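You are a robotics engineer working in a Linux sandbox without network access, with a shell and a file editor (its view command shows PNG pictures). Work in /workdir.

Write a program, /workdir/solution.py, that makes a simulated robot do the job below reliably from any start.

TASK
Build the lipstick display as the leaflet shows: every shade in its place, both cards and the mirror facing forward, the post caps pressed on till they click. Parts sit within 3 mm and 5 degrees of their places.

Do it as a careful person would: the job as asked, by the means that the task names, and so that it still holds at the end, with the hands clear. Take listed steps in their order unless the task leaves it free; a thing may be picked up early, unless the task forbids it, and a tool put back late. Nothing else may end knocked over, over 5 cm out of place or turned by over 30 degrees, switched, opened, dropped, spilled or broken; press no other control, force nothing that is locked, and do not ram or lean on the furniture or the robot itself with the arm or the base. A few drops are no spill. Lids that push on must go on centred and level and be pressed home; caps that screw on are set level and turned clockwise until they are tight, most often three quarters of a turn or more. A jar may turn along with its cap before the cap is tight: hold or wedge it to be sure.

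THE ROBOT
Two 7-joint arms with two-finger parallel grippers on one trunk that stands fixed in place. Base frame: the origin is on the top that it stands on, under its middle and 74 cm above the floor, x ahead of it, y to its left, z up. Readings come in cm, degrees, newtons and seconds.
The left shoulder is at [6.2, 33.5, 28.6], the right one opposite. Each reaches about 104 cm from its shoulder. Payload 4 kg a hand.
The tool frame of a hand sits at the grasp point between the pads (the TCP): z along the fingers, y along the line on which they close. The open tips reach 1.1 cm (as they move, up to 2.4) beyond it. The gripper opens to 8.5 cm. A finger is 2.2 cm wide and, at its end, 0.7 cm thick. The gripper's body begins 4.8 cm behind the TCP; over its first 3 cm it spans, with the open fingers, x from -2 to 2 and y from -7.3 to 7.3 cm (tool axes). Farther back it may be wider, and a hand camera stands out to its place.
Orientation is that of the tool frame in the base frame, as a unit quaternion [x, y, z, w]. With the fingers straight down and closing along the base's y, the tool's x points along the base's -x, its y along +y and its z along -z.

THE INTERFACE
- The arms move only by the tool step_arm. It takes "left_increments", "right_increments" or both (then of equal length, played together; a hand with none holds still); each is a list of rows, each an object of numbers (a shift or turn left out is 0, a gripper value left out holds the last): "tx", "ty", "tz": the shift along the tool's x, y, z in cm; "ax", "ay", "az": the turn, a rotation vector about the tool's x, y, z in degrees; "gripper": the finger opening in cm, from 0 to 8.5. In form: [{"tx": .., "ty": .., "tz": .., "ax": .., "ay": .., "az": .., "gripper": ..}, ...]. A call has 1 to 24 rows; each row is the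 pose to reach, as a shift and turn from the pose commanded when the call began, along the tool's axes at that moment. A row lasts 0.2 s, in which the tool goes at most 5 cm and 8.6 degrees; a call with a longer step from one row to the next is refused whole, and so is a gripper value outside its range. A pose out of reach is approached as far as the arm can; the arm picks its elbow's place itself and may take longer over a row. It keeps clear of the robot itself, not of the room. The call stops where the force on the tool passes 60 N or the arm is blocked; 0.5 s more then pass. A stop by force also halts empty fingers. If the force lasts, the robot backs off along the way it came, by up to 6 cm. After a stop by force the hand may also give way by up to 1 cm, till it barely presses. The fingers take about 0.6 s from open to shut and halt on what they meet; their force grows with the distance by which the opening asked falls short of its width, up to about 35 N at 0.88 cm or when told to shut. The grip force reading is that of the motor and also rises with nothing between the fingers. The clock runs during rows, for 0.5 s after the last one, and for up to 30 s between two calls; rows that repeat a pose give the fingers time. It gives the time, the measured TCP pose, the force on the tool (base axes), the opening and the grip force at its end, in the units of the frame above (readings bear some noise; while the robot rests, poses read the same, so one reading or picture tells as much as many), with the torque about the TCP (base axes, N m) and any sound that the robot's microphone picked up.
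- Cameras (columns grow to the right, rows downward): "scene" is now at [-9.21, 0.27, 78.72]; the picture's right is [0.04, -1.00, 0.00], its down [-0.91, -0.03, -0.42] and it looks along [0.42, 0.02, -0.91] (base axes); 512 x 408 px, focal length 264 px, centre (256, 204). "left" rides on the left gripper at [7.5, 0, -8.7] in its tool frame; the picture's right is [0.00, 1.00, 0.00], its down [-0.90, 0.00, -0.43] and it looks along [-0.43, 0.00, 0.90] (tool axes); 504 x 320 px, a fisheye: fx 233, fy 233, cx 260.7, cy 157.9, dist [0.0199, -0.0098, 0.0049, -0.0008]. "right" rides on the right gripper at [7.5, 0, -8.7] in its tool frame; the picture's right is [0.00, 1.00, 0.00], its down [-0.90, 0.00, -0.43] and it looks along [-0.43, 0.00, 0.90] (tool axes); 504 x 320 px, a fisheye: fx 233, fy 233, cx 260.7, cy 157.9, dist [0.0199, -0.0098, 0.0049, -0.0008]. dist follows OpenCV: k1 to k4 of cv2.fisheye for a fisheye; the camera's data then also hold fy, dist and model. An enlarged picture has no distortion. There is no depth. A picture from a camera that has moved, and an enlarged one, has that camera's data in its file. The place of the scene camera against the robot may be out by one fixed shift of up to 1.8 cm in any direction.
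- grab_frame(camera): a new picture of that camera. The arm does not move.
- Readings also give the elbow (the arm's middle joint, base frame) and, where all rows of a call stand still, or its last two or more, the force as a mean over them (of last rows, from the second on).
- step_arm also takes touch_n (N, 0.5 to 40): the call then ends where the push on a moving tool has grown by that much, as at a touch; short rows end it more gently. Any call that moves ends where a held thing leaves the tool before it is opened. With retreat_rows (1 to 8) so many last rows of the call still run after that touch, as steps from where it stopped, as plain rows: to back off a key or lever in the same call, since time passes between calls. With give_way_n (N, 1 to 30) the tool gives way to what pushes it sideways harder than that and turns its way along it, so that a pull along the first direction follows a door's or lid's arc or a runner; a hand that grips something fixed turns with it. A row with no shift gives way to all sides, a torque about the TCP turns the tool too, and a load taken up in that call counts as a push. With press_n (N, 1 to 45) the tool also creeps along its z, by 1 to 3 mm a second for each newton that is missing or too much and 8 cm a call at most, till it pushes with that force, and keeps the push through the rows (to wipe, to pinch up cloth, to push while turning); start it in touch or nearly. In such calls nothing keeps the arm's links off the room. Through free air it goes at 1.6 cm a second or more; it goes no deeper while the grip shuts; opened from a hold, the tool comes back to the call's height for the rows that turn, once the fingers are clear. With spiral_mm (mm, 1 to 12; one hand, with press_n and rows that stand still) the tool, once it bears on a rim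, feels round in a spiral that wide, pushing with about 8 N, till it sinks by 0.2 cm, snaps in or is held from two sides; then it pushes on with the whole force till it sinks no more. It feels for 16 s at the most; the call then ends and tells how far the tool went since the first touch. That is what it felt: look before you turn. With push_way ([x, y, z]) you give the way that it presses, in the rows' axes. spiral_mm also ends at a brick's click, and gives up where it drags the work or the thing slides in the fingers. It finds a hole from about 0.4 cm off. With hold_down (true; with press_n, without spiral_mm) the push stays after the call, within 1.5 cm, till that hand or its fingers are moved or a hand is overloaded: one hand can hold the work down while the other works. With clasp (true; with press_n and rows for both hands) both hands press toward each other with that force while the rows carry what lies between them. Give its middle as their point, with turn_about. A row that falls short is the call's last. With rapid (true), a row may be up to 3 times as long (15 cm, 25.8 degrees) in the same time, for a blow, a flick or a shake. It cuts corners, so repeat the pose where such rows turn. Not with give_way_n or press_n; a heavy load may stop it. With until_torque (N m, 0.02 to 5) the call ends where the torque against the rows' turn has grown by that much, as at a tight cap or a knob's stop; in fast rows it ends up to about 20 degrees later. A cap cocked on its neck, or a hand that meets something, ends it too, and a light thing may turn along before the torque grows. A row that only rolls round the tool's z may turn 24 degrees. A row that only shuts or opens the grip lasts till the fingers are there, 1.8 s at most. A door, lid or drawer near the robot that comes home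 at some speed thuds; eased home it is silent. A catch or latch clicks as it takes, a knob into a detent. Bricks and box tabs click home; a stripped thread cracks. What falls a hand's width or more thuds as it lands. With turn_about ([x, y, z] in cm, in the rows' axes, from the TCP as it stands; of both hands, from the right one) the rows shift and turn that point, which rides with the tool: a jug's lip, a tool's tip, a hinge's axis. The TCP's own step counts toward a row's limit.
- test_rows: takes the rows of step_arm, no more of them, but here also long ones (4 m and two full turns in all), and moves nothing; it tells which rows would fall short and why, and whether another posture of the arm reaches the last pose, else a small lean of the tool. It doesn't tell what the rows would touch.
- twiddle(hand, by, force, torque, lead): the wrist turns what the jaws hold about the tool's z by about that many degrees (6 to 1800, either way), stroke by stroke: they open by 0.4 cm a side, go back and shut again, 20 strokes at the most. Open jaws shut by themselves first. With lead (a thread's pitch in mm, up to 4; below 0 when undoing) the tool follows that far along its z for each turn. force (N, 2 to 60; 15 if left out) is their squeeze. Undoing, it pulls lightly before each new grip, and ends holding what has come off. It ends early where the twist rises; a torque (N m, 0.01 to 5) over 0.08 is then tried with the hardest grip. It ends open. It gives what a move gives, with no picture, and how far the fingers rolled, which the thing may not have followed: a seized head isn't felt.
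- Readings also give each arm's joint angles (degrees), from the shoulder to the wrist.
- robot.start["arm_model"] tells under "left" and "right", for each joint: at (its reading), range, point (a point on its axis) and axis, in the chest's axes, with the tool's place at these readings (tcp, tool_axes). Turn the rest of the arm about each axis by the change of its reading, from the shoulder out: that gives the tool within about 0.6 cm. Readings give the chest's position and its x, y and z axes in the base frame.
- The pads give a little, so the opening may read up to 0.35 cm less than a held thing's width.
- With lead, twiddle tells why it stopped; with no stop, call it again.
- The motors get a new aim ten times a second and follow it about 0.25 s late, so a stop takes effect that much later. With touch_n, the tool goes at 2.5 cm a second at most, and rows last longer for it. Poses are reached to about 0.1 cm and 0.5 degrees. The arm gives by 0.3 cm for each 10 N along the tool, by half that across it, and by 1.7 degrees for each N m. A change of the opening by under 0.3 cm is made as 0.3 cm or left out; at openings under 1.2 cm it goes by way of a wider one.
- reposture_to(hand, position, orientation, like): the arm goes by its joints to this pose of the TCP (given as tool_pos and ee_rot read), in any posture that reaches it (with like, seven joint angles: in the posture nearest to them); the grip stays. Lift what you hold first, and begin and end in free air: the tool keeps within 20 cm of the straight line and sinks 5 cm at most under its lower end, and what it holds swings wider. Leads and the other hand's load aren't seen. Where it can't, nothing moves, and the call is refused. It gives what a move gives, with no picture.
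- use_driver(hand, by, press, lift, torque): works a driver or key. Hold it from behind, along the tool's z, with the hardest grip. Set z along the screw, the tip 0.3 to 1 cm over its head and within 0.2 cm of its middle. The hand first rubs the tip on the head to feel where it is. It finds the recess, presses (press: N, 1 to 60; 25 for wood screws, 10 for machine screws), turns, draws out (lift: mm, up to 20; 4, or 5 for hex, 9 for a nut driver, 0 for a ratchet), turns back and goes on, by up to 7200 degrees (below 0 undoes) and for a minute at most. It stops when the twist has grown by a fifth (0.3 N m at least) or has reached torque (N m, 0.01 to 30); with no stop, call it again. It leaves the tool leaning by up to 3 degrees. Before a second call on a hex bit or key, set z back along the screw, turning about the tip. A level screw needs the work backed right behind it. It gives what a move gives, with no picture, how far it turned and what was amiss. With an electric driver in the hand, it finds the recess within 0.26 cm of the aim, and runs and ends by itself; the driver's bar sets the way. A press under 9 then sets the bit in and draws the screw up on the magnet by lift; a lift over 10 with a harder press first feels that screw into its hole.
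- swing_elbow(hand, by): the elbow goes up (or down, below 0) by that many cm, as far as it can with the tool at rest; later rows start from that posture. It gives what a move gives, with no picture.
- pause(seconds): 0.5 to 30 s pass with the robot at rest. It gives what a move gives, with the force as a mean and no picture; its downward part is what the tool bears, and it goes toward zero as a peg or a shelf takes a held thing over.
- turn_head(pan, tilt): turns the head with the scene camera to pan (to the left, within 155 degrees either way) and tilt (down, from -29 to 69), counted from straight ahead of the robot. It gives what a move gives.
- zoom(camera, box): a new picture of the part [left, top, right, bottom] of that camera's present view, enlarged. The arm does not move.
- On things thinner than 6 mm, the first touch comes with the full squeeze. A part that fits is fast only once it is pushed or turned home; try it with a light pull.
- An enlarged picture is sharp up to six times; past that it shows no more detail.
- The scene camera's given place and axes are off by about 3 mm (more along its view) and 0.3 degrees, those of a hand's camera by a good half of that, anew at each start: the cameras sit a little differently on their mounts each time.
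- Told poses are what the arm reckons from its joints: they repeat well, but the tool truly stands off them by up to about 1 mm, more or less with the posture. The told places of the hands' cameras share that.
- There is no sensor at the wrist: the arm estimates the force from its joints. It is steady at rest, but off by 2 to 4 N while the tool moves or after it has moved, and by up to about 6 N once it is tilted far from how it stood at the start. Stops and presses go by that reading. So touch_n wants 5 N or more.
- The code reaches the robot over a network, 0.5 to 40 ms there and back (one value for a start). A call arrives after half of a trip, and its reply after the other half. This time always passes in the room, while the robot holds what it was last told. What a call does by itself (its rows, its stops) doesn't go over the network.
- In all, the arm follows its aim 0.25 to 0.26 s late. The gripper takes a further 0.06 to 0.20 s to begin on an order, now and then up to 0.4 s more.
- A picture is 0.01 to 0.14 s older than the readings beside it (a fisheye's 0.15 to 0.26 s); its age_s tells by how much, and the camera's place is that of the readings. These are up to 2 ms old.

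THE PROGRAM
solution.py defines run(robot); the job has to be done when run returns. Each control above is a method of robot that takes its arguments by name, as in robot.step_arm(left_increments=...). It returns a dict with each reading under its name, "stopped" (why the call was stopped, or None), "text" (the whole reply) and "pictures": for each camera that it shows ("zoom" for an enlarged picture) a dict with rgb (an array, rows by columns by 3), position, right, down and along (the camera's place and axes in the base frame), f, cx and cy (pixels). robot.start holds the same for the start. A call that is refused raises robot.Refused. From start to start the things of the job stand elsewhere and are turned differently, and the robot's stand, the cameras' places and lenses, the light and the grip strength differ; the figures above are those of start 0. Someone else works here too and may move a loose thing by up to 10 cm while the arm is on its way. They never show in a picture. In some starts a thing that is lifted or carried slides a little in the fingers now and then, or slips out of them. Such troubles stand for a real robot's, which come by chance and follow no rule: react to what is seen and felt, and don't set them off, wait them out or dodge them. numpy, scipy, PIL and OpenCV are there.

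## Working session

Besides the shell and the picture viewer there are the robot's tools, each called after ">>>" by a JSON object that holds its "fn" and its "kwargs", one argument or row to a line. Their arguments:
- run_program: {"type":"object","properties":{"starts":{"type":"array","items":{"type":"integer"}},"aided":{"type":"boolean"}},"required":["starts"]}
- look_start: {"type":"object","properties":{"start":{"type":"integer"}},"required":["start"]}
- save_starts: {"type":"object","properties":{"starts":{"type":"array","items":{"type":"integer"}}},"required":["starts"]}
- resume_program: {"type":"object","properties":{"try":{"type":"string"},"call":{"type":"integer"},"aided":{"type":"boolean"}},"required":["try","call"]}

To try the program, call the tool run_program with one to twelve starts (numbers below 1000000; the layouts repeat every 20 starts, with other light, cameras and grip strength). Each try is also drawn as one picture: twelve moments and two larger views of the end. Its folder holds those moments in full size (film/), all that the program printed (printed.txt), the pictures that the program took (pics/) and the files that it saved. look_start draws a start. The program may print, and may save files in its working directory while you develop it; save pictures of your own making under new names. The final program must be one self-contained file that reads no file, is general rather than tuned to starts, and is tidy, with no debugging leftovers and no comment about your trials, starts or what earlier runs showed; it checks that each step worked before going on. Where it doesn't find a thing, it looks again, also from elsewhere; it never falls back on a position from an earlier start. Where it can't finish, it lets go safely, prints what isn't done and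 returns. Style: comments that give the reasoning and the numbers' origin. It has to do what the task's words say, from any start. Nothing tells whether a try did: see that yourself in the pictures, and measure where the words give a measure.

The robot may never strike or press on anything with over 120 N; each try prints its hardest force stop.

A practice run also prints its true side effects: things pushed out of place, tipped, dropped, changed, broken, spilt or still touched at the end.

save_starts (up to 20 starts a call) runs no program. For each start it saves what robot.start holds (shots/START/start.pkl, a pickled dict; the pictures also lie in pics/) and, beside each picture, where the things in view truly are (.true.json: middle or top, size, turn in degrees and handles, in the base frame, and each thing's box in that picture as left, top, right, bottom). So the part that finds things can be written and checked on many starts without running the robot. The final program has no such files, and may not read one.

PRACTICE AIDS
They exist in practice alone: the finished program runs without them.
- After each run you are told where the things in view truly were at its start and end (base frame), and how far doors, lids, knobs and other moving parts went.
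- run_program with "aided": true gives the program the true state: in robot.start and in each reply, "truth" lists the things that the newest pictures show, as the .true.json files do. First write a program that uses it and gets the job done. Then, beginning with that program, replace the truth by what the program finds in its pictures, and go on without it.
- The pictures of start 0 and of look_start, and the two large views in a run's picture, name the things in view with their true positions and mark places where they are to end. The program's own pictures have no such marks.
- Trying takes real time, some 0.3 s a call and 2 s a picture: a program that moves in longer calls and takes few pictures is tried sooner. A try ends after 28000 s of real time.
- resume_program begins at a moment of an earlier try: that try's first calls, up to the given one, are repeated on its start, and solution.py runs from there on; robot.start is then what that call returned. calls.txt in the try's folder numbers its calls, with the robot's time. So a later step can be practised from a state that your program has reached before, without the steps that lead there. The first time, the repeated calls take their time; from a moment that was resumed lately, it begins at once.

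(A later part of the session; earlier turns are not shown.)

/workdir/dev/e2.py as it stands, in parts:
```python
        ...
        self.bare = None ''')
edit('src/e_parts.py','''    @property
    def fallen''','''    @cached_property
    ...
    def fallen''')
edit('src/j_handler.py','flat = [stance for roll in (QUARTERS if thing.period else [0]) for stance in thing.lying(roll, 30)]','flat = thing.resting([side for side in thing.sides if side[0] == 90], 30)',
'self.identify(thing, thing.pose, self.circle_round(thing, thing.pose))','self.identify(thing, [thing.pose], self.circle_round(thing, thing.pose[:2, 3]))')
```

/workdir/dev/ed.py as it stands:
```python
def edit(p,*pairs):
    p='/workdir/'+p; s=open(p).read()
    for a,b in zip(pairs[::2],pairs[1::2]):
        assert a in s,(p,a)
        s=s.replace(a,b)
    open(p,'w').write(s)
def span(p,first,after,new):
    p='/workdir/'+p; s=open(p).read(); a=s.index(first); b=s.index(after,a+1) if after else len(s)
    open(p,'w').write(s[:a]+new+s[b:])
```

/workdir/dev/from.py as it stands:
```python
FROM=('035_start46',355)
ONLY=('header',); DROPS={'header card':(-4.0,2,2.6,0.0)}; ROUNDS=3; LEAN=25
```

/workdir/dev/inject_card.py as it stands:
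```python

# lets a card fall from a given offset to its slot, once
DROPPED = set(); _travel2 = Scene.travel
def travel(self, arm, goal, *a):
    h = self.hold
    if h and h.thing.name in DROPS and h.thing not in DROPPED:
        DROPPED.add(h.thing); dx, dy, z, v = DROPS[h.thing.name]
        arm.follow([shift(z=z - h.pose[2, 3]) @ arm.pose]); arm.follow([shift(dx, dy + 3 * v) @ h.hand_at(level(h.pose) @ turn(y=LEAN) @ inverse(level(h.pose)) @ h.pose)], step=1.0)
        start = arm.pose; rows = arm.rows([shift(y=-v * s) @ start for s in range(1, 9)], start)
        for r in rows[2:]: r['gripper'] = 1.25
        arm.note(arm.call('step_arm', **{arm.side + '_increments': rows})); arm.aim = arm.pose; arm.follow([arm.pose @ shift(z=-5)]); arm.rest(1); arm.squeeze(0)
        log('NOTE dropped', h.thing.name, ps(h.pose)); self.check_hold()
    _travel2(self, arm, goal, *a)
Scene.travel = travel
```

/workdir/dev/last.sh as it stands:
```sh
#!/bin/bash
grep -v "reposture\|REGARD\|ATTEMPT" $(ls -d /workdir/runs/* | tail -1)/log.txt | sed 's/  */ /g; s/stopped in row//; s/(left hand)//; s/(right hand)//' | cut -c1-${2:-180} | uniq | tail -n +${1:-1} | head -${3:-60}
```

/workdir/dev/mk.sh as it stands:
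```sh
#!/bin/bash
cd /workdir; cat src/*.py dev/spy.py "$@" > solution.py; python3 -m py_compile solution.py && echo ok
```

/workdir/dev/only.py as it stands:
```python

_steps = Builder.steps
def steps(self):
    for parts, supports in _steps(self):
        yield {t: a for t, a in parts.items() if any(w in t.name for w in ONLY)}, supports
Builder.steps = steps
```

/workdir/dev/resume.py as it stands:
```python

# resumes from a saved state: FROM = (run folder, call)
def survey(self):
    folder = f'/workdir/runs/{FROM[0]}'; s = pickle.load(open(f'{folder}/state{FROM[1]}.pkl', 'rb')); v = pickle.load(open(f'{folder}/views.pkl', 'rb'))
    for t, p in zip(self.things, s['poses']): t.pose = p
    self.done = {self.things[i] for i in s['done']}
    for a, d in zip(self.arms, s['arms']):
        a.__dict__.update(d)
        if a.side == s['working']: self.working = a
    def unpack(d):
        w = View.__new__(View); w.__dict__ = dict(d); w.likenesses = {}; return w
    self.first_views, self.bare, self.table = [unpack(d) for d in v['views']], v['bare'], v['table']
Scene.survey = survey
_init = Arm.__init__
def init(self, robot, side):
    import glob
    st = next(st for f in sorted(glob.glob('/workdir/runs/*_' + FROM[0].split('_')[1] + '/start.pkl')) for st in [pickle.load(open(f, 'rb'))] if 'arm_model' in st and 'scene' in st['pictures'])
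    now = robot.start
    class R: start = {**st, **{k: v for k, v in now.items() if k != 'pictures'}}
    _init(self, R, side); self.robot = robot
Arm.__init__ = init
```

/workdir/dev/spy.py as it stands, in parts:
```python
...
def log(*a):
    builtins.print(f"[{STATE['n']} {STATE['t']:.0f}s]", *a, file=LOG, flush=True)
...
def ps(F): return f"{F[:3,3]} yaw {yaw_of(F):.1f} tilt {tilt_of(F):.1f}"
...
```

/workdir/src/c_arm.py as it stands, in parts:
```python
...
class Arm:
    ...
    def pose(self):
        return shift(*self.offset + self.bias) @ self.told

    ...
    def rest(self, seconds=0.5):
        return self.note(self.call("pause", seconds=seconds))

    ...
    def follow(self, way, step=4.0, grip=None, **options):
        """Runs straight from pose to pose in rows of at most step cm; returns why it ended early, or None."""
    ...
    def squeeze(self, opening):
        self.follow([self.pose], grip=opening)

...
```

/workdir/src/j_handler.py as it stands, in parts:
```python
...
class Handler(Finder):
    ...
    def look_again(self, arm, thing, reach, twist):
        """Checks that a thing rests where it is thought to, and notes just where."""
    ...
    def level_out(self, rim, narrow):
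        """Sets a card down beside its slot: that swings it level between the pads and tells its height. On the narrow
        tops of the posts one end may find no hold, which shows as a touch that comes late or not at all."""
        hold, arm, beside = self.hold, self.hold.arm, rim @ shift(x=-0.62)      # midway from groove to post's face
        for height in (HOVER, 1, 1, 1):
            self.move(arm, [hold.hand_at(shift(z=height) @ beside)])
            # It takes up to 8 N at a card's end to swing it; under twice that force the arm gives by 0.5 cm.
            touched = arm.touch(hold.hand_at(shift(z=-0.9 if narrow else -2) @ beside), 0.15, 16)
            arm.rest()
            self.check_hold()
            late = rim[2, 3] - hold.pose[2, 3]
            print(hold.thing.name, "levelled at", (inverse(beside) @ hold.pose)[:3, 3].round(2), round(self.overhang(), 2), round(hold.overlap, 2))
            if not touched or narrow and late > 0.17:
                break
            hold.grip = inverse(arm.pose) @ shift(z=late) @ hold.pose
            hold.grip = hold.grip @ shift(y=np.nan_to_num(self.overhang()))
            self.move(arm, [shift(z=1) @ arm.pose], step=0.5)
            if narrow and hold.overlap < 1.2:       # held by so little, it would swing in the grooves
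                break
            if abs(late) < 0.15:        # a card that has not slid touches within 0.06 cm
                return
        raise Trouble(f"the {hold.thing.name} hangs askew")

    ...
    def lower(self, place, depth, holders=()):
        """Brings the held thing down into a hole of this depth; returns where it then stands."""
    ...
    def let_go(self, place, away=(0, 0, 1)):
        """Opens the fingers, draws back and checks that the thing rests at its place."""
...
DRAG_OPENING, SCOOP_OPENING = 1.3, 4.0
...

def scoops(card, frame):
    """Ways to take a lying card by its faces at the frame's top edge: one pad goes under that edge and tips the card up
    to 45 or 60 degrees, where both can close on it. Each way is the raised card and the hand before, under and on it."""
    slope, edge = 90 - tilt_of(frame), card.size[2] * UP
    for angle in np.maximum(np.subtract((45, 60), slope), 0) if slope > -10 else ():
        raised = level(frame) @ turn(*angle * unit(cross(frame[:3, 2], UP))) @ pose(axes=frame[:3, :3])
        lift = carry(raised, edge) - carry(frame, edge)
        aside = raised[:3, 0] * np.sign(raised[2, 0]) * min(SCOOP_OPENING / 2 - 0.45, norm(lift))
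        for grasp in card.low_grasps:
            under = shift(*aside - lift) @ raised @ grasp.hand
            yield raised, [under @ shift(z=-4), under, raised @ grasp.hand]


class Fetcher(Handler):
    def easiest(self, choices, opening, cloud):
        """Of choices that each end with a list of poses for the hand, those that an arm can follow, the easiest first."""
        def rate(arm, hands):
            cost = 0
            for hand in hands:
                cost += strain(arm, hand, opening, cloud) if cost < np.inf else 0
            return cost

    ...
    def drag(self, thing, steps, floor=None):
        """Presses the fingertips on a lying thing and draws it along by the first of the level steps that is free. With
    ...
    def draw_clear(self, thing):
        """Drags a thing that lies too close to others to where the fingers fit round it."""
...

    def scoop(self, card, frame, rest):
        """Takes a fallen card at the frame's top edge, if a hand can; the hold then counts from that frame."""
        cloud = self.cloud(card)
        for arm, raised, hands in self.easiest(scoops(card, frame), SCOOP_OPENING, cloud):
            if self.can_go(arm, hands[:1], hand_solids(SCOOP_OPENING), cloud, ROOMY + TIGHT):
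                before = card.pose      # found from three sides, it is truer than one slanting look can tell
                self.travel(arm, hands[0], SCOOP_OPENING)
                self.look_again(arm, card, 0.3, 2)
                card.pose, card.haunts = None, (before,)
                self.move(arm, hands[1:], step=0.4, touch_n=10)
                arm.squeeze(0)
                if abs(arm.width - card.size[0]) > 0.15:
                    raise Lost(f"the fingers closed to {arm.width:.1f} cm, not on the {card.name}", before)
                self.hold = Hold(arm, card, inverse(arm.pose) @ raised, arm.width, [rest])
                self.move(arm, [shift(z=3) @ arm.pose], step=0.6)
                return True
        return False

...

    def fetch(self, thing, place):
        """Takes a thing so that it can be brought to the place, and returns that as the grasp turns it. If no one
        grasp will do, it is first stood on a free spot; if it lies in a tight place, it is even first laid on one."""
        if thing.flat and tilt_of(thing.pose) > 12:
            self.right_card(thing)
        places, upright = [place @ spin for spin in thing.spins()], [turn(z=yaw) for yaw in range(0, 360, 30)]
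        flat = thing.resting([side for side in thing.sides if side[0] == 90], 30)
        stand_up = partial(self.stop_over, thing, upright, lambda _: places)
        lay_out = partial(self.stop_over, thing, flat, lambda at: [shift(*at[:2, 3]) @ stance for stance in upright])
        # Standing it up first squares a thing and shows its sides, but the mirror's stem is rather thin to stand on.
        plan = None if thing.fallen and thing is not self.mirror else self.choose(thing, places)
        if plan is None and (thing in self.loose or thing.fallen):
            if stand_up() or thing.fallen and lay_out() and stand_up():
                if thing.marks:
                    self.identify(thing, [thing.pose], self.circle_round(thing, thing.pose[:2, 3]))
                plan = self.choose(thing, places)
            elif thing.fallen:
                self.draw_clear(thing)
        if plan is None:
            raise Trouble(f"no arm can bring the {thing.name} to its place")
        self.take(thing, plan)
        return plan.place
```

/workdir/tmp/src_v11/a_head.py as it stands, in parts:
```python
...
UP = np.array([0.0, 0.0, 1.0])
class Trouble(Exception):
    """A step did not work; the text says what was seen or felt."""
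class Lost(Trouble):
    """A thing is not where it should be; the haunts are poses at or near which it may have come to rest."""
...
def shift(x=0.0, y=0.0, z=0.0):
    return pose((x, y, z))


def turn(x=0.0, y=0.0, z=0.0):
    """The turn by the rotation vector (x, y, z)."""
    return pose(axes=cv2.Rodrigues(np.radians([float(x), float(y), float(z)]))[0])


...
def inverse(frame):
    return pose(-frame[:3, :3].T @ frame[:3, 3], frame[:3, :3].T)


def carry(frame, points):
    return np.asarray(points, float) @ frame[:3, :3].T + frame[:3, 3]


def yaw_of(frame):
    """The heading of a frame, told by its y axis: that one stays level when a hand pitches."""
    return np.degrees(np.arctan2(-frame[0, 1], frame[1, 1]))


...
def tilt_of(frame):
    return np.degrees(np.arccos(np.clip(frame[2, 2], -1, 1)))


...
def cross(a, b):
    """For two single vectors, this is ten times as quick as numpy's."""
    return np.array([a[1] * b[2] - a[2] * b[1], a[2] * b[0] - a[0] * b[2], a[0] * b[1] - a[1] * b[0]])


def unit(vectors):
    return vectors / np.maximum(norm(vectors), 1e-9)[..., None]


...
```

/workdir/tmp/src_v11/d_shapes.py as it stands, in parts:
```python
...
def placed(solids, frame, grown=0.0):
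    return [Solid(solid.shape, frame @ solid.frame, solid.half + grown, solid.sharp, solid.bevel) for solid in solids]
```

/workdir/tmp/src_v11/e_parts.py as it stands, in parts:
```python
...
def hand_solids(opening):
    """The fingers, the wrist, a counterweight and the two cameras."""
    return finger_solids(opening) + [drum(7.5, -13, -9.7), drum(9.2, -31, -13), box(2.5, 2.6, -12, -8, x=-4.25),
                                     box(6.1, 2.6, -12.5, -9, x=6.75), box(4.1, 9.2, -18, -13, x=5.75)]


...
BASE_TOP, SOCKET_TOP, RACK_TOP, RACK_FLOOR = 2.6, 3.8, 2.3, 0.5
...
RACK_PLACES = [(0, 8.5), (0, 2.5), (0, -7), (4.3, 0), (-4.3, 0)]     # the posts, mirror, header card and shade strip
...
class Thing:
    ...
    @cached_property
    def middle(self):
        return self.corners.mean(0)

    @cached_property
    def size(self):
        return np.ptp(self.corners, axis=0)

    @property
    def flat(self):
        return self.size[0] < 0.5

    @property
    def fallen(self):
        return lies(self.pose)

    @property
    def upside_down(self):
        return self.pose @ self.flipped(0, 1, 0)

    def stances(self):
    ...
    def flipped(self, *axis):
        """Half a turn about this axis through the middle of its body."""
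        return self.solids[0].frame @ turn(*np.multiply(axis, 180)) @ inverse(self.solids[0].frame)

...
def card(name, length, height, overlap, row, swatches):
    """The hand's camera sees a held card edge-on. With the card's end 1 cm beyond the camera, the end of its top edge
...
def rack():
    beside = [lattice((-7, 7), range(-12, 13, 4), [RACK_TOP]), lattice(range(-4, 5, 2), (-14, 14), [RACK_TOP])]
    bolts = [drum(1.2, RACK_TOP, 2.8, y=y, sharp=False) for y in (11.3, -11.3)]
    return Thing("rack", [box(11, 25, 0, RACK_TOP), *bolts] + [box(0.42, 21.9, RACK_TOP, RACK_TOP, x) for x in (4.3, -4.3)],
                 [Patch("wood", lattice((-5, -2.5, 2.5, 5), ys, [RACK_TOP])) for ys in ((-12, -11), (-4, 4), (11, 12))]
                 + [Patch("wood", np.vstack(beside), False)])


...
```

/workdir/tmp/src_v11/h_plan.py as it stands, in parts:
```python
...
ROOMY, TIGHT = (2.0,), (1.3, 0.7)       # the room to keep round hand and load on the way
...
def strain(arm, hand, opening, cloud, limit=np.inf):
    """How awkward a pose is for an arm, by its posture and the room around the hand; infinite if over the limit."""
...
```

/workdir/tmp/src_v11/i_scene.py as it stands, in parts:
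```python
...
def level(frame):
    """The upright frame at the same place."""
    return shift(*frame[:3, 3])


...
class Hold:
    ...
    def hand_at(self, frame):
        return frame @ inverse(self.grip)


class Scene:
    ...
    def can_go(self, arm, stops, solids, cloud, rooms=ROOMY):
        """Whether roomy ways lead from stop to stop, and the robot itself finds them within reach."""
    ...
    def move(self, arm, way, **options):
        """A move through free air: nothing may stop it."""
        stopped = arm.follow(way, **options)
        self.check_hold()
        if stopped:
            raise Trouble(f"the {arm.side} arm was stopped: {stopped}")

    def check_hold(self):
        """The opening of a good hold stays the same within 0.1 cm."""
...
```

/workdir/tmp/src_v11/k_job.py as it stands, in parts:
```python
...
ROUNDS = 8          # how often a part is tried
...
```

```bash
cd /workdir/dev; cat > e_tmp.py <<'E'
from ed import *
edit('src/j_handler.py', "shift(z=-0.9 if narrow else -2)", "shift(z=-1.4 if narrow else -2)")
E
python3 e_tmp.py; ./mk.sh dev/from.py dev/resume.py dev/only.py dev/inject_card.py
```

```text
ok
```

>>> {"fn": "resume_program", "kwargs": {
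  "try": "035_start46",
  "call": 355,
  "aided": true
}}

```text
start 46: the program ran to its end; ended at 735 s after 291 calls; force stops 0; side effects: none; picture: runs/057_start46/film.png
truly, at the start (base frame, cm): grooved post middle [37.0, 40.0, 8.9], turned -90.0 degrees; grooved post middle [37.0, 34.0, 8.9], turned -90.0 degrees; header card middle [41.3, 31.5, 4.0], turned -90.0 degrees; shade strip middle [32.7, 31.5, 2.4], turned -90.0 degrees; round mirror middle [37.0, 24.5, 6.6], turned -90.0 degrees; gloss riser middle [16.9, 49.0, 2.2], turned -5.0 degrees; wand pot middle [10.1, 6.7, 3.4], turned 119.0 degrees; red tester lipstick middle [40.4, -7.8, 3.6], turned 140.0 degrees; orange tester lipstick middle [14.8, -4.2, 3.6], turned 10.0 degrees; pink tester lipstick middle [16.5, -32.5, 3.6], turned 102.0 degrees; purple tester lipstick middle [30.2, -44.8, 3.6], turned -60.0 degrees; beige tester lipstick middle [22.5, -44.8, 3.6], turned -169.0 degrees; brown tester lipstick middle [14.8, -15.1, 3.6], turned 57.0 degrees; pink tester gloss middle [27.3, -32.3, 3.9], turned -75.0 degrees; orange tester gloss middle [39.6, -36.8, 3.9], turned -104.0 degrees; red tester gloss middle [32.8, -26.1, 3.9], turned -122.0 degrees
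truly, at the end (base frame, cm): grooved post middle [34.2, 10.5, 9.2], turned -90.0 degrees; grooved post middle [34.2, -12.5, 9.2], turned 90.0 degrees; header card middle [34.3, -0.9, 13.1], turned -90.0 degrees; shade strip middle [32.7, 31.5, 2.4], turned -90.0 degrees; round mirror middle [37.0, 24.5, 6.6], turned -90.0 degrees; gloss riser middle [16.9, 49.0, 2.2], turned -5.0 degrees; red tester lipstick middle [40.4, -7.8, 3.6], turned 140.0 degrees; orange tester lipstick middle [14.8, -4.2, 3.6], turned 10.0 degrees; pink tester lipstick middle [16.5, -32.5, 3.6], turned 102.0 degrees; purple tester lipstick middle [30.2, -44.8, 3.6], turned -60.0 degrees; beige tester lipstick middle [22.5, -44.8, 3.6], turned -169.0 degrees; brown tester lipstick middle [14.8, -15.1, 3.6], turned 57.0 degrees; pink tester gloss middle [27.3, -32.3, 3.9], turned -75.0 degrees; orange tester gloss middle [39.6, -36.8, 3.9], turned -104.0 degrees; red tester gloss middle [32.8, -26.1, 3.9], turned -122.0 degrees; purple tester gloss middle [39.8, -23.3, 3.9], turned -119.0 degrees
Not done: mirror, shade strip, gloss riser, pink gloss, orange gloss, red gloss, purple gloss, red lipstick, orange lipstick, pink lipstick, purple lipstick, beige lipstick, brown lipstick, wand pot, post cap, post cap.
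```

```bash
cd /workdir; dev/last.sh 8 170 70
```

```text
[26 411s] NOTE dropped header card [39.53 33.62 7.11] yaw -0.1 tilt 24.6
[27 413s] PRINT Trouble: the header card has slipped out of the fingers.
[28 414s] CIRCLE header card [41.37 31.57]
[52 431s] IDENT#0 header card 3 11 [41.37 31.57 0.5 ] yaw -0.0 tilt 0.0 -> [37.86 33.59 2.46] yaw 0.5 tilt 90.4 TRUE gap [ 0.04 -0.02 0.06] tilt 90 yaw -89.0
[52 431s] FIND header card [37.86 33.59 2.46] yaw 0.5 tilt 90.4 TRUE gap [ 0.04 -0.02 0.06] tilt 90 yaw -89.0 [([41.4, 33.6, 2.5], 90)]
[62 456s] fit#3 look_again header card d [0.66 0.21 0. ] [0. 0. 0.26] q 0.51 TRUE gap [ 0.26 -0.68 0.06] tilt 90 yaw -89.0
[63 461s] step l 22 {'touch_n': 10} pos [43.29 38.6 7.8 ] F [1.8 1.8 3.2] [-0.52 -0.1 0.15] w 4.04 0.1 | 
[64 462s] step l 1 {} pos [43.3 38.59 7.8 ] F [1.9 1.7 3.2] [-0.51 -0.06 0.14] w 0.0 30.6 | 
[64 462s] PRINT Trouble: the fingers closed to 0.0 cm, not on the header card.
[65 463s] CIRCLE header card [41.36 33.62]
[89 481s] IDENT#1 header card 3 11 [37.86 33.59 2.46] yaw 0.5 tilt 90.4 -> [36.99 33.36 2.46] yaw 4.9 tilt 90.3 TRUE gap [ 0.02 -0.05 0.05] tilt 90 yaw -85.0
[89 481s] FIND header card [36.99 33.36 2.46] yaw 4.9 tilt 90.3 TRUE gap [ 0.02 -0.05 0.05] tilt 90 yaw -85.0 [([40.5, 33.6, 2.5], 90)]
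[98 509s] fit#4 look_again header card d [0.01 0.12 0. ] [ 0. 0. -0.21] q 0.72 TRUE gap [ 0.14 -0.05 0.05] tilt 90 yaw -85.0
[99 515s] step l 24 {'touch_n': 10} pos [41.35 31.24 8.94] F [1.7 1.2 1.3] [-0.15 0.07 0.12] w 4.04 0.3 | 
[100 516s] step l 1 {'touch_n': 10} pos [41.25 31.28 9.34] F [1.8 1.6 1. ] [-0.2 0.15 0.06] w 4.04 0.1 | 
[101 517s] step l 1 {} pos [41.26 31.28 9.33] F [1.8 1.5 1.3] [-0.18 0.12 0.06] w 0.0 31.3 | 
[101 517s] PRINT Trouble: the fingers closed to 0.0 cm, not on the header card.
[102 519s] CIRCLE header card [40.48 33.65]
[126 536s] IDENT#2 header card 3 11 [36.99 33.36 2.46] yaw 4.9 tilt 90.3 -> [35.5 32.66 2.45] yaw 14.6 tilt 90.2 TRUE gap [ 0.11 -0.05 0.06] tilt 90 yaw -75.0
[126 536s] FIND header card [35.5 32.66 2.45] yaw 14.6 tilt 90.2 TRUE gap [ 0.11 -0.05 0.06] tilt 90 yaw -75.0 [([39.0, 33.5, 2.5], 90)]
[136 561s] fit#5 look_again header card d [-0.59 0.05 0. ] [ 0. 0. -0.28] q 0.79 TRUE gap [0.01 0.54 0.06] tilt 90 yaw -75.0
[137 566s] step l 20 {'touch_n': 10} pos [42.13 29.04 7.84] F [1.9 0.7 0.3] [ 0.02 0.32 -0.25] w 4.04 0.1 | 
[138 567s] step l 1 {} pos [42.12 29.01 7.85] F [1. 0.9 1.7] [-0.04 0.41 -0.14] w 0.32 36.5 | 
[147 580s] fit#6 regard/lower header card d [ 0. -0.01 0. ] [-0.01 0. 0.1 ] q 0.57 TRUE gap [-0.02 -0.01 -0.49] tilt 3 yaw 90.0
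[148 580s] fit#7 sight header card d [0.02 0.16 0. ] [ 0. 0. -0.13] q 0.78 
[150 586s] step l 24 {'touch_n': 16} pos [41.87 36.74 10.06] F [1.8 1.9 3.2] [-0.56 0.15 0.21] w 0.28 36.3 |  19 : TOUCH 
[152 587s] PRINT header card levelled at [-0.01 -0.01 0.14] nan 1.78
[157 589s] fit#8 regard/lower header card d [0. 0.02 0. ] [ 0.12 0. -0.09] q 0.62 TRUE gap [ 0.02 -0.13 -0.01] tilt 0 yaw 90.0
[158 589s] fit#9 sight header card d [0.03 0.22 0. ] [ 0. 0. -0.2] q 0.86 
[161 593s] step l 11 {'touch_n': 6} pos [41.31 36.78 10.03] F [1.7 0.1 3. ] [-0.32 0.17 0.12] w 0.28 36.6 |  8 : TOUCH 
[163 594s] fit#10 regard/sink header card d [0. 0. 0.] [0.02 0. 0.03] q 0.72 TRUE gap [ 0.02 -0.21 0.04] tilt 0 yaw 89.0
[163 594s] PRINT header card foot at [-0.06 0.03 1.76] 1.78
[165 596s] fit#11 sight header card d [ 0.07 -0.21 0. ] [ 0. 0. -0.12] q 0.54 
[167 601s] step l 24 {'touch_n': 16} pos [42.01 36.3 10.05] F [ 2.5 -0.2 3.1] [-0.24 0.17 0.23] w 0.28 36.7 |  19 : TOUCH 
[169 602s] PRINT header card levelled at [-0.07 0.01 -0.02] nan 1.64
[174 604s] fit#12 regard/lower header card d [ 0. -0.01 0. ] [ 0.07 0. -0.13] q 0.69 TRUE gap [ 0.03 -0.2 0.03] tilt 0 yaw 90.0
[175 604s] fit#13 sight header card d [0.01 0.2 0. ] [ 0. 0. -0.16] q 0.84 
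[178 608s] step l 10 {'touch_n': 6} pos [41.22 36.74 10. ] F [2.4 1. 1.5] [-0.41 0.23 0.02] w 0.28 36.0 |  7 : TOUCH 
[180 609s] fit#14 regard/sink header card d [0. 0.01 0. ] [-0.09 -0. 0.04] q 0.78 TRUE gap [ 0.06 -0.13 0.04] tilt 0 yaw 90.0
[180 609s] PRINT header card foot at [-0.04 -0.05 1.77] 1.81
[182 611s] fit#15 sight header card d [0.02 0.35 0. ] [ 0. 0. -0.18] q 0.82 
[184 616s] step l 24 {'touch_n': 16} pos [41.99 36.89 10.07] F [2.6 0.7 3.6] [-0.49 0.21 0.19] w 0.28 36.5 |  19 : TOUCH 
[186 617s] PRINT header card levelled at [-0.07 -0. 0.04] nan 1.66
[191 619s] fit#16 regard/lower header card d [ 0. -0. 0.] [ 0.01 0. -0.02] q 0.63 TRUE gap [ 0.04 -0.18 0.07] tilt 0 yaw 90.0
[192 619s] fit#17 sight header card d [0.03 0.16 0. ] [ 0. 0. -0.24] q 0.87 
[195 623s] step l 10 {'touch_n': 6} pos [41.26 36.77 10.04] F [1.8 0.7 3.6] [-0.47 0.26 0.07] w 0.28 36.5 |  8 : TOUCH 
[197 624s] fit#18 regard/sink header card d [0. 0.01 0. ] [0.02 0. 0.04] q 0.62 TRUE gap [ 0.04 -0.2 0.07] tilt 0 yaw 90.0
[197 624s] PRINT header card foot at [-0.07 -0.02 1.74] 1.74
[199 626s] fit#19 sight header card d [0.02 0.33 0. ] [ 0. 0. -0.19] q 0.82 
[201 631s] step l 24 {'touch_n': 16} pos [41.96 36.81 10.07] F [1.2 1.1 2.9] [-0.56 0.05 0.1 ] w 0.28 36.4 |  19 : TOUCH 
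[203 632s] PRINT header card levelled at [-0.01 0. 0.01] nan 1.63
[208 634s] fit#20 regard/lower header card d [ 0. -0.01 0. ] [-0. -0. -0.04] q 0.72 TRUE gap [ 0.02 -0.19 0.06] tilt 0 yaw 90.0
[209 634s] fit#21 sight header card d [0.02 0.17 0. ] [ 0. 0. -0.19] q 0.85 
[212 639s] step l 11 {'touch_n': 6} pos [41.31 36.6 9.53] F [3.4 0.9 4.2] [-0.54 0.28 0.44] w 0.32 36.6 | 
[213 641s] step l 10 {'touch_n': 6} pos [41.28 36.58 8.31] F [3.7 1.3 4.3] [-0.52 0.24 0.41] w 0.32 36.4 |  10 : TOUCH 
[215 642s] fit#22 regard/sink header card d [ 0. -0. 0.] [0.01 0. 0.29] q 0.65 TRUE gap [ 0.07 -0.2 0.03] tilt 0 yaw 90.0
[215 642s] PRINT header card foot at [ 0.04 -0.04 -0.03] -0.02
[226 651s] fit#23 look_again header card d [0.07 0.04 0. ] [ 0. 0. -0.06] q 0.8 TRUE gap [ 0.06 -0.27 0. ] tilt 0 yaw 90.0
[226 651s] PLAN header card [41.24 31.67 0.5 ] yaw 179.7 tilt 0.0 -> left pick yaw -90 to [34. -1. 10.] 0 put yaw 90 lean 0 cost 1.8
[236 662s] fit#24 look_again header card d [0.16 0.07 0. ] [0. 0. 0.34] q 0.88 TRUE gap [-0.01 -0.11 0. ] tilt 0 yaw 90.0
[238 666s] step l 13 {'touch_n': 8} pos [41.26 33.71 5.78] F [1.1 0.7 1.5] [-0.02 0.31 0.04] w 2.28 0.0 | 
[240 667s] fit#25 look_again header card d [-0.02 0.01 0. ] [ 0. 0. -0.14] q 0.88 TRUE gap [-0.02 -0.13 0. ] tilt 0 yaw 90.0
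[242 669s] step l 1 {} pos [41.33 33.73 5.74] F [1.5 0. 2. ] [-0.02 0.41 0.05] w 0.28 37.0 | 
[244 670s] fit#26 take header card d [0.03 0.03 0. ] [0. 0. 0.] q 0.94 TRUE gap [-0.05 -0.1 0. ] tilt 0 yaw 90.0
[254 689s] fit#27 regard/lower header card d [ 0. -0.03 0. ] [-0.15 0. -0.04] q 0.85 TRUE gap [ 0.01 -0.01 -0.04] tilt 0 yaw -90.0
[255 689s] fit#28 sight header card d [-0.07 0.06 0. ] [0. 0. 0.35] q 0.8 
[257 695s] step l 24 {'touch_n': 16} pos [33.49 -3.38 22.07] F [2.2 0.5 2.3] [-0.23 0.46 -0.01] w 0.28 36.8 |  23 : TOUCH 
[259 696s] PRINT header card levelled at [ 0.06 -0.06 0.04] -0.02 4.07
[264 699s] fit#29 regard/lower header card d [0. 0.01 0. ] [-0.05 0. 0.06] q 0.8 TRUE gap [ 0.09 -0.07 -0.02] tilt 1 yaw -90.0
[265 699s] fit#30 sight header card d [0. 0.06 0. ] [ 0. 0. -0.12] q 0.8 
```

```bash
cd /workdir/dev; cat > e_tmp.py <<'E'
from ed import *
span('src/j_handler.py', 'def scoops(card, frame):', 'class Fetcher', '''def scoops(card, frame):
    """Ways to take a card that lies at this frame by its faces. One pad goes under its top edge and tips it up, till
    the fingers can close on it at 45 or 60 degrees. Each way is the card as it is then held, and the hand's poses."""
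    def tipped(angle):
        """An edge that is pulled at slides off the slanting pad, so the card's foot is pushed along a little."""
        return shift(*angle / 70 * cross(hinge, UP)) @ level(frame) @ turn(*angle * hinge) @ pose(axes=frame[:3, :3])

    slope, hinge, height = 90 - tilt_of(frame), unit(cross(frame[:3, 2], UP)), card.size[2]
    closing = np.degrees(np.arcsin((SCOOP_OPENING / 2 - 0.45) / height))        # so much the closing pad tips it
    for angle in np.maximum(np.subtract((45, 60), slope), 0) if slope > -10 else ():
        edges = [carry(tipped(part), height * UP) for part in np.linspace(0, max(angle - closing, 0), 3)]
        for grasp in card.low_grasps:
            hands = [shift(*edge - edges[-1]) @ tipped(angle) @ grasp.hand for edge in edges]
            yield tipped(angle), [hands[0] @ shift(z=-4), *hands]


''')
span('src/j_handler.py', '    def scoop(self, card, frame, rest):', '    def fetch(', '''    def scoop(self, card, slot):
        """Takes a fallen card at its top edge, if a hand can."""
        cloud, before = self.cloud(card), card.pose
        for arm, raised, hands in self.easiest(scoops(card, before), SCOOP_OPENING, cloud):
            if self.can_go(arm, hands[:1], hand_solids(SCOOP_OPENING), cloud, ROOMY + TIGHT):
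                self.travel(arm, hands[0], SCOOP_OPENING)
                self.look_again(arm, card, 0.3, 2)      # a mere check: one slanting look tells less than three did
                card.pose, card.haunts = None, (before,)
                self.move(arm, hands[1:], step=0.4, touch_n=10)
                arm.squeeze(0)
                if abs(arm.width - card.size[0]) > 0.15:
                    raise Lost(f"the fingers closed to {arm.width:.1f} cm, not on the {card.name}", before)
                self.hold = Hold(arm, card, inverse(arm.pose) @ raised, arm.width, [slot])
                self.move(arm, [shift(z=3) @ arm.pose], step=0.6)
                return True
        return False

    def draw_to_edge(self, card):
        """Drags a card that lies on the rack till its top edge juts out over the rack's side."""
        cloud, top = self.cloud(card), placed(self.rack.solids, self.rack.pose)[0]
        middle, heading = carry(card.pose, card.middle), turn(z=yaw_of(card.pose))
        flat = heading @ turn(y=90 * np.sign(card.pose[:3, 2] @ heading[:3, 0])) @ shift(*-card.middle)
        along = carry(inverse(self.rack.pose), middle)[1]
        for side, slide in itertools.product((1, -1), (0, 2, -2, 4, -4)):
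            # Its middle stays an eighth of its height within the rack's edge.
            goal = carry(self.rack.pose, (side * (top.half[0] - card.size[2] / 8), along + slide, RACK_TOP + 0.15))
            if abs(along + slide) < 9 and self.easiest(scoops(card, shift(*goal) @ flat), SCOOP_OPENING, cloud):
                self.drag(card, [(goal - middle) * (1, 1, 0)], top)

    def right_card(self, card):
        """Gets a fallen card back into its slot in the rack, or one move nearer to that. It would buckle if it were
        gripped by its edges, so it can only be taken where a finger gets under it."""
        slot = self.rack.pose @ shift(*RACK_PLACES[self.racked.index(card)], RACK_FLOOR)
        if not self.scoop(card, slot):
            if carry(card.pose, card.corners)[:, 2].max() > RACK_TOP:
                self.draw_to_edge(card)
            raise Trouble(f"the {card.name} lies where no finger gets under it")
        if strain(self.hold.arm, self.hold.hand_at(slot), 1.3, self.cloud()) == np.inf:
            slot = slot @ turn(z=180)
        self.let_go(self.lower(slot, RACK_TOP - RACK_FLOOR, [self.rack]))

''')
edit('src/e_parts.py', '''    @property
    def upside_down(self):
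        return self.pose @ self.flipped(0, 1, 0)

''', '')
E
python3 e_tmp.py; grep -n "upside_down\|tip_over" ../src/*.py; ./mk.sh dev/from.py dev/resume.py dev/only.py dev/inject_card.py
```

```text
ok
```

>>> {"fn": "resume_program", "kwargs": {
  "try": "035_start46",
  "call": 355,
  "aided": true
}}

```text
start 46: the program ran to its end; ended at 683 s after 259 calls; force stops 0; side effects: none; picture: runs/058_start46/film.png
truly, at the start (base frame, cm): grooved post middle [37.0, 40.0, 8.9], turned -90.0 degrees; grooved post middle [37.0, 34.0, 8.9], turned -90.0 degrees; header card middle [41.3, 31.5, 4.0], turned -90.0 degrees; shade strip middle [32.7, 31.5, 2.4], turned -90.0 degrees; round mirror middle [37.0, 24.5, 6.6], turned -90.0 degrees; gloss riser middle [16.9, 49.0, 2.2], turned -5.0 degrees; wand pot middle [10.1, 6.7, 3.4], turned 119.0 degrees; red tester lipstick middle [40.4, -7.8, 3.6], turned 140.0 degrees; orange tester lipstick middle [14.8, -4.2, 3.6], turned 10.0 degrees; pink tester lipstick middle [16.5, -32.5, 3.6], turned 102.0 degrees; purple tester lipstick middle [30.2, -44.8, 3.6], turned -60.0 degrees; beige tester lipstick middle [22.5, -44.8, 3.6], turned -169.0 degrees; brown tester lipstick middle [14.8, -15.1, 3.6], turned 57.0 degrees; pink tester gloss middle [27.3, -32.3, 3.9], turned -75.0 degrees; orange tester gloss middle [39.6, -36.8, 3.9], turned -104.0 degrees; red tester gloss middle [32.8, -26.1, 3.9], turned -122.0 degrees
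truly, at the end (base frame, cm): grooved post middle [34.2, 10.5, 9.2], turned -90.0 degrees; grooved post middle [34.2, -12.5, 9.2], turned 90.0 degrees; header card middle [34.1, -1.1, 13.1], turned -90.0 degrees; shade strip middle [32.7, 31.5, 2.4], turned -90.0 degrees; gloss riser middle [16.9, 49.0, 2.2], turned -5.0 degrees; red tester lipstick middle [40.4, -7.8, 3.6], turned 140.0 degrees; orange tester lipstick middle [14.8, -4.2, 3.6], turned 10.0 degrees; pink tester lipstick middle [16.5, -32.5, 3.6], turned 102.0 degrees; purple tester lipstick middle [30.2, -44.8, 3.6], turned -60.0 degrees; beige tester lipstick middle [22.5, -44.8, 3.6], turned -169.0 degrees; brown tester lipstick middle [14.8, -15.1, 3.6], turned 57.0 degrees; pink tester gloss middle [27.3, -32.3, 3.9], turned -75.0 degrees; orange tester gloss middle [39.6, -36.8, 3.9], turned -104.0 degrees; red tester gloss middle [32.8, -26.1, 3.9], turned -122.0 degrees; purple tester gloss middle [39.8, -23.3, 3.9], turned -119.0 degrees; post cap middle [14.5, 14.8, 1.1], turned -32.0 degrees
Not done: mirror, shade strip, gloss riser, pink gloss, orange gloss, red gloss, purple gloss, red lipstick, orange lipstick, pink lipstick, purple lipstick, beige lipstick, brown lipstick, wand pot, post cap, post cap.
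```

```bash
cd /workdir; dev/last.sh 8 170 200 | grep -v "sight\|regard" | head -50
```

```text
[26 412s] NOTE dropped header card [39.55 33.55 7.14] yaw 0.0 tilt 24.7
[27 413s] PRINT Trouble: the header card has slipped out of the fingers.
[28 414s] CIRCLE header card [41.38 31.56]
[52 431s] IDENT#0 header card 3 11 [41.38 31.56 0.5 ] yaw -0.0 tilt 0.0 -> [37.79 33.55 2.49] yaw 0.6 tilt 90.5 TRUE gap [0.11 0.02 0.04] tilt 90 yaw -89.0
[52 431s] FIND header card [37.79 33.55 2.49] yaw 0.6 tilt 90.5 TRUE gap [0.11 0.02 0.04] tilt 90 yaw -89.0 [([41.4, 33.6, 2.5], 90)]
[62 455s] fit#3 look_again header card d [0.59 0.2 0. ] [0. 0. 0.52] q 0.55 TRUE gap [ 0.32 -0.57 0.04] tilt 90 yaw -89.0
[63 460s] step l 22 {'touch_n': 10} pos [42.57 38.58 7.77] F [2.6 1.4 4.6] [-0.52 -0.1 0.3 ] w 4.04 0.0 | 
[64 461s] step l 1 {} pos [42.56 38.58 7.8 ] F [2.4 1.2 4.1] [-0.44 -0.17 0.26] w 0.0 30.5 | 
[64 461s] PRINT Trouble: the fingers closed to 0.0 cm, not on the header card.
[65 463s] CIRCLE header card [41.29 33.58]
[89 480s] IDENT#1 header card 3 11 [37.79 33.55 2.49] yaw 0.6 tilt 90.5 -> [36.87 33.33 2.47] yaw 5.1 tilt 90.3 TRUE gap [ 0.04 -0.04 0.05] tilt 90 yaw -85.0
[89 480s] FIND header card [36.87 33.33 2.47] yaw 5.1 tilt 90.3 TRUE gap [ 0.04 -0.04 0.05] tilt 90 yaw -85.0 [([40.4, 33.6, 2.5], 90)]
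[98 500s] fit#4 look_again header card d [0.16 0.11 0. ] [ 0. 0. -0.] q 0.68 TRUE gap [ 0.16 -0.18 0.05] tilt 90 yaw -85.0
[99 506s] step l 24 {'touch_n': 10} pos [40.59 35. 8.43] F [1.8 0.7 1.7] [-0.31 0.18 0.12] w 4.04 0.1 | 
[100 507s] step l 3 {'touch_n': 10} pos [39.92 34.98 9.23] F [ 1.5 -0.1 2.1] [-0.31 0.05 -0.01] w 4.04 0.0 | 
[101 508s] step l 1 {} pos [39.92 34.98 9.22] F [ 1.5 -0.1 2.1] [-0.29 0.05 -0.01] w 0.0 27.9 | 
[101 508s] PRINT Trouble: the fingers closed to 0.0 cm, not on the header card.
[102 510s] CIRCLE header card [40.36 33.64]
[126 526s] IDENT#2 header card 3 11 [36.87 33.33 2.47] yaw 5.1 tilt 90.3 -> [36.08 32.93 2.45] yaw 9.1 tilt 90.3 TRUE gap [ 0.07 -0.08 0.07] tilt 90 yaw -81.0
[126 526s] FIND header card [36.08 32.93 2.45] yaw 9.1 tilt 90.3 TRUE gap [ 0.07 -0.08 0.07] tilt 90 yaw -81.0 [([39.6, 33.4, 2.5], 90)]
[135 546s] fit#5 look_again header card d [0. 0.17 0. ] [0. 0. 0.13] q 0.66 TRUE gap [ 0.24 -0.06 0.07] tilt 90 yaw -81.0
[136 551s] step l 24 {'touch_n': 10} pos [40.48 31.1 8.46] F [ 2.3 2. -0.1] [-0.32 0.45 0.06] w 4.04 0.1 | 
[137 552s] step l 3 {'touch_n': 10} pos [39.68 30.94 9.35] F [2.2 2. 0.4] [-0.39 0.23 0.05] w 4.04 0.1 | 
[138 553s] step l 1 {} pos [40.02 31.07 9.48] F [5.4 1.6 2.7] [ 0.04 -0.12 0.39] w 0.32 36.5 | 
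[149 567s] step l 24 {'touch_n': 16} pos [40.86 29.03 10.19] F [ 2.3 -0.1 1.7] [ 0.22 0.29 -0.11] w 0.28 36.5 |  22 : TOUCH 
[151 568s] PRINT header card levelled at [ 0.02 0.01 -0.38] nan 1.11
[155 573s] step l 21 {'touch_n': 16} pos [40.92 29.07 10.14] F [ 1.7 1.2 -0.6] [-0.15 0.27 0.03] w 0.28 36.8 |  14 : TOUCH 
[157 574s] PRINT header card levelled at [ 0.09 0.04 -0.06] nan 1.44
[166 580s] step l 10 {'touch_n': 6} pos [41.58 29.07 10.14] F [1.5 0.1 1.1] [-0.07 0.33 0.15] w 0.28 36.6 |  7 : TOUCH 
[168 582s] PRINT header card foot at [0.08 0.05 1.79] 1.88
[172 588s] step l 24 {'touch_n': 16} pos [41.11 29.17 10.16] F [1.1 0.5 2.2] [-0.07 0.19 0.01] w 0.28 36.6 |  19 : TOUCH 
[174 589s] PRINT header card levelled at [0.08 0.08 0.02] nan 1.48
[183 596s] step l 10 {'touch_n': 6} pos [41.53 29.04 9.65] F [-0.1 0.7 2.4] [-0.24 0.21 -0.1 ] w 0.32 36.4 | 
[184 598s] step l 10 {'touch_n': 6} pos [41.49 29.03 8.35] F [1.1 0.9 0.7] [-0.22 0.5 -0.29] w 0.32 36.8 |  10 : TOUCH 
[186 599s] PRINT header card foot at [ 0.15 -0.02 -0.02] 0.03
[197 608s] fit#15 look_again header card d [-0.18 -0.21 0. ] [0. 0. 0.05] q 0.79 TRUE gap [-0.04 -0.06 0. ] tilt 2 yaw -90.0
[197 608s] PLAN header card [41.44 31.36 0.5 ] yaw -0.0 tilt 0.0 -> left pick yaw -90 to [34. -1. 10.] 0 put yaw -90 lean 0 cost 2.2
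[206 618s] fit#16 look_again header card d [ 0.07 -0.1 0. ] [0. 0. 0.1] q 0.8 TRUE gap [-0.14 -0.13 0. ] tilt 2 yaw -90.0
[208 622s] step l 14 {'touch_n': 8} pos [41.54 33.66 5.78] F [1.6 1.1 1.4] [-0.2 0.31 0.09] w 2.28 0.1 | 
[210 623s] fit#17 look_again header card d [-0. -0.02 0. ] [ 0. 0. -0.16] q 0.93 TRUE gap [-0.16 -0.13 0. ] tilt 2 yaw -90.0
[212 625s] step l 1 {} pos [41.38 33.65 5.72] F [-1.2 1. 2.7] [0.03 0.48 0.07] w 0.28 36.7 | 
[214 626s] fit#18 take header card d [-0. 0.16 0. ] [0. 0. 0.] q 0.95 TRUE gap [-0. -0.03 0. ] tilt 1 yaw -90.0
[226 647s] step l 24 {'touch_n': 16} pos [33.49 1.18 22.02] F [2.3 0.3 0.1] [-0.08 0.33 0.03] w 0.28 36.5 |  23 : TOUCH 
[228 648s] PRINT header card levelled at [ 0.08 -0.09 -0.03] 0.0 4.05
[237 657s] step l 20 {'touch_n': 6} pos [34.12 1.2 20.55] F [1.8 0.7 1.6] [-0.08 0.26 0.01] w 0.28 36.6 | 
[239 662s] step l 24 {'touch_n': 6} pos [34.13 1.24 14.83] F [1.6 0.1 1.4] [-0.07 0.32 0.01] w 0.28 36.4 |  24 : TOUCH 
[241 663s] PRINT header card foot at [ 0.02 -0.02 0.05] 0.06
[252 672s] fit#24 look_again header card d [0. 0.07 0. ] [ 0. 0. -0.08] q 0.83 TRUE gap [ 0.05 -0.11 -0. ] tilt 0 yaw -90.0
[259 683s] PRINT Not done: mirror, shade strip, gloss riser, pink gloss, orange gloss, red gloss, purple gloss, red lipstick, orange lipstick, pink lipstick, purple lipst
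[259 683s] cpu 38 MB 225
```

```bash
cd /workdir; grep ATTEMPT runs/035_start46/log.txt | tr '\n' ' '; cat > dev/cfg.py <<'E'
FROM=('035_start46',572); ONLY=('pink gloss','red lip'); ROUNDS=4
SEED=3; WHICH=('pink gloss','red lip'); SHARE=(0.1,0.2)
E
cat > dev/force_drag.py <<'E'

# makes each fallen thing be dragged once
DRAGGED = set(); _fetch = Fetcher.fetch
def fetch(self, thing, place):
    if thing.fallen and thing not in DRAGGED:
        DRAGGED.add(thing); log('NOTE forced drag', thing.name, ps(thing.pose)); self.draw_clear(thing)
    return _fetch(self, thing, place)
Fetcher.fetch = fetch
# tips the held thing over before it is dropped
DROPPED = set(); _travel2 = Scene.travel
def travel(self, arm, goal, *a):
    h = self.hold
    if h and any(w in h.thing.name for w in WHICH) and h.thing not in DROPPED:
        DROPPED.add(h.thing)
        arm.follow([h.hand_at(shift(z=-2) @ level(h.pose) @ turn(y=-28) @ inverse(level(h.pose)) @ h.pose)], step=1.0)
        arm.squeeze(h.width + 1.5); arm.follow([shift(z=5) @ arm.pose]); arm.rest(1); arm.squeeze(0)
        log('NOTE dropped', h.thing.name, ps(h.pose)); self.check_hold()
    _travel2(self, arm, goal, *a)
Scene.travel = travel
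E
```

```text
[274 262s] ATTEMPT post [314 329s] ATTEMPT post [355 382s] ATTEMPT header card [405 445s] ATTEMPT post cap [462 507s] ATTEMPT post cap [525 587s] ATTEMPT gloss riser [571 650s] ATTEMPT pink gloss [618 712s] ATTEMPT orange gloss [657 758s] ATTEMPT red gloss [696 799s] ATTEMPT purple gloss [734 839s] ATTEMPT mirror [773 886s] ATTEMPT shade strip [833 960s] ATTEMPT wand pot [872 1000s] ATTEMPT red lipstick [911 1045s] ATTEMPT orange lipstick [959 1108s] ATTEMPT pink lipstick [1009 1180s] ATTEMPT purple lipstick [1058 1246s] ATTEMPT beige lipstick [1100 1300s] ATTEMPT brown lipstick 
```

```bash
cd /workdir; sed -i 's/572/571/' dev/cfg.py; dev/mk.sh dev/cfg.py dev/resume.py dev/only.py dev/force_drag.py
```

```text
ok
```

>>> {"fn": "resume_program", "kwargs": {
  "try": "035_start46",
  "call": 571,
  "aided": true
}}

```text
start 46: the program ran to its end; ended at 1230 s after 534 calls; force stops 0; side effects: none; picture: runs/059_start46/film.png
truly, at the start (base frame, cm): grooved post middle [37.0, 40.0, 8.9], turned -90.0 degrees; grooved post middle [37.0, 34.0, 8.9], turned -90.0 degrees; header card middle [41.3, 31.5, 4.0], turned -90.0 degrees; shade strip middle [32.7, 31.5, 2.4], turned -90.0 degrees; round mirror middle [37.0, 24.5, 6.6], turned -90.0 degrees; gloss riser middle [16.9, 49.0, 2.2], turned -5.0 degrees; wand pot middle [10.1, 6.7, 3.4], turned 119.0 degrees; red tester lipstick middle [40.4, -7.8, 3.6], turned 140.0 degrees; orange tester lipstick middle [14.8, -4.2, 3.6], turned 10.0 degrees; pink tester lipstick middle [16.5, -32.5, 3.6], turned 102.0 degrees; purple tester lipstick middle [30.2, -44.8, 3.6], turned -60.0 degrees; beige tester lipstick middle [22.5, -44.8, 3.6], turned -169.0 degrees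; brown tester lipstick middle [14.8, -15.1, 3.6], turned 57.0 degrees; pink tester gloss middle [27.3, -32.3, 3.9], turned -75.0 degrees; orange tester gloss middle [39.6, -36.8, 3.9], turned -104.0 degrees; red tester gloss middle [32.8, -26.1, 3.9], turned -122.0 degrees
truly, at the end (base frame, cm): grooved post middle [33.9, 9.4, 9.2], turned -95.0 degrees; grooved post middle [32.0, -13.5, 9.2], turned 85.0 degrees; header card middle [33.0, -1.9, 13.1], turned -95.0 degrees; shade strip middle [32.7, 31.5, 2.4], turned -90.0 degrees; gloss riser middle [27.7, -1.6, 3.0], turned -95.0 degrees; wand pot middle [10.1, 6.7, 3.4], turned 119.0 degrees; red tester lipstick middle [42.1, -0.1, 3.6], turned 79.0 degrees; orange tester lipstick middle [14.8, -4.2, 3.6], turned 10.0 degrees; pink tester lipstick middle [16.5, -32.5, 3.6], turned 102.0 degrees; purple tester lipstick middle [30.2, -44.8, 3.6], turned -60.0 degrees; beige tester lipstick middle [22.5, -44.8, 3.6], turned -169.0 degrees; brown tester lipstick middle [14.8, -15.1, 3.6], turned 57.0 degrees; pink tester gloss middle [28.1, 4.5, 7.3], turned -95.0 degrees; orange tester gloss middle [39.6, -36.8, 3.9], turned -104.0 degrees; red tester gloss middle [32.8, -26.1, 3.9], turned -122.0 degrees; purple tester gloss middle [39.8, -23.3, 3.9], turned -119.0 degrees
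Not done: mirror, shade strip, orange gloss, red gloss, purple gloss, red lipstick, orange lipstick, pink lipstick, purple lipstick, beige lipstick, brown lipstick, wand pot.
```

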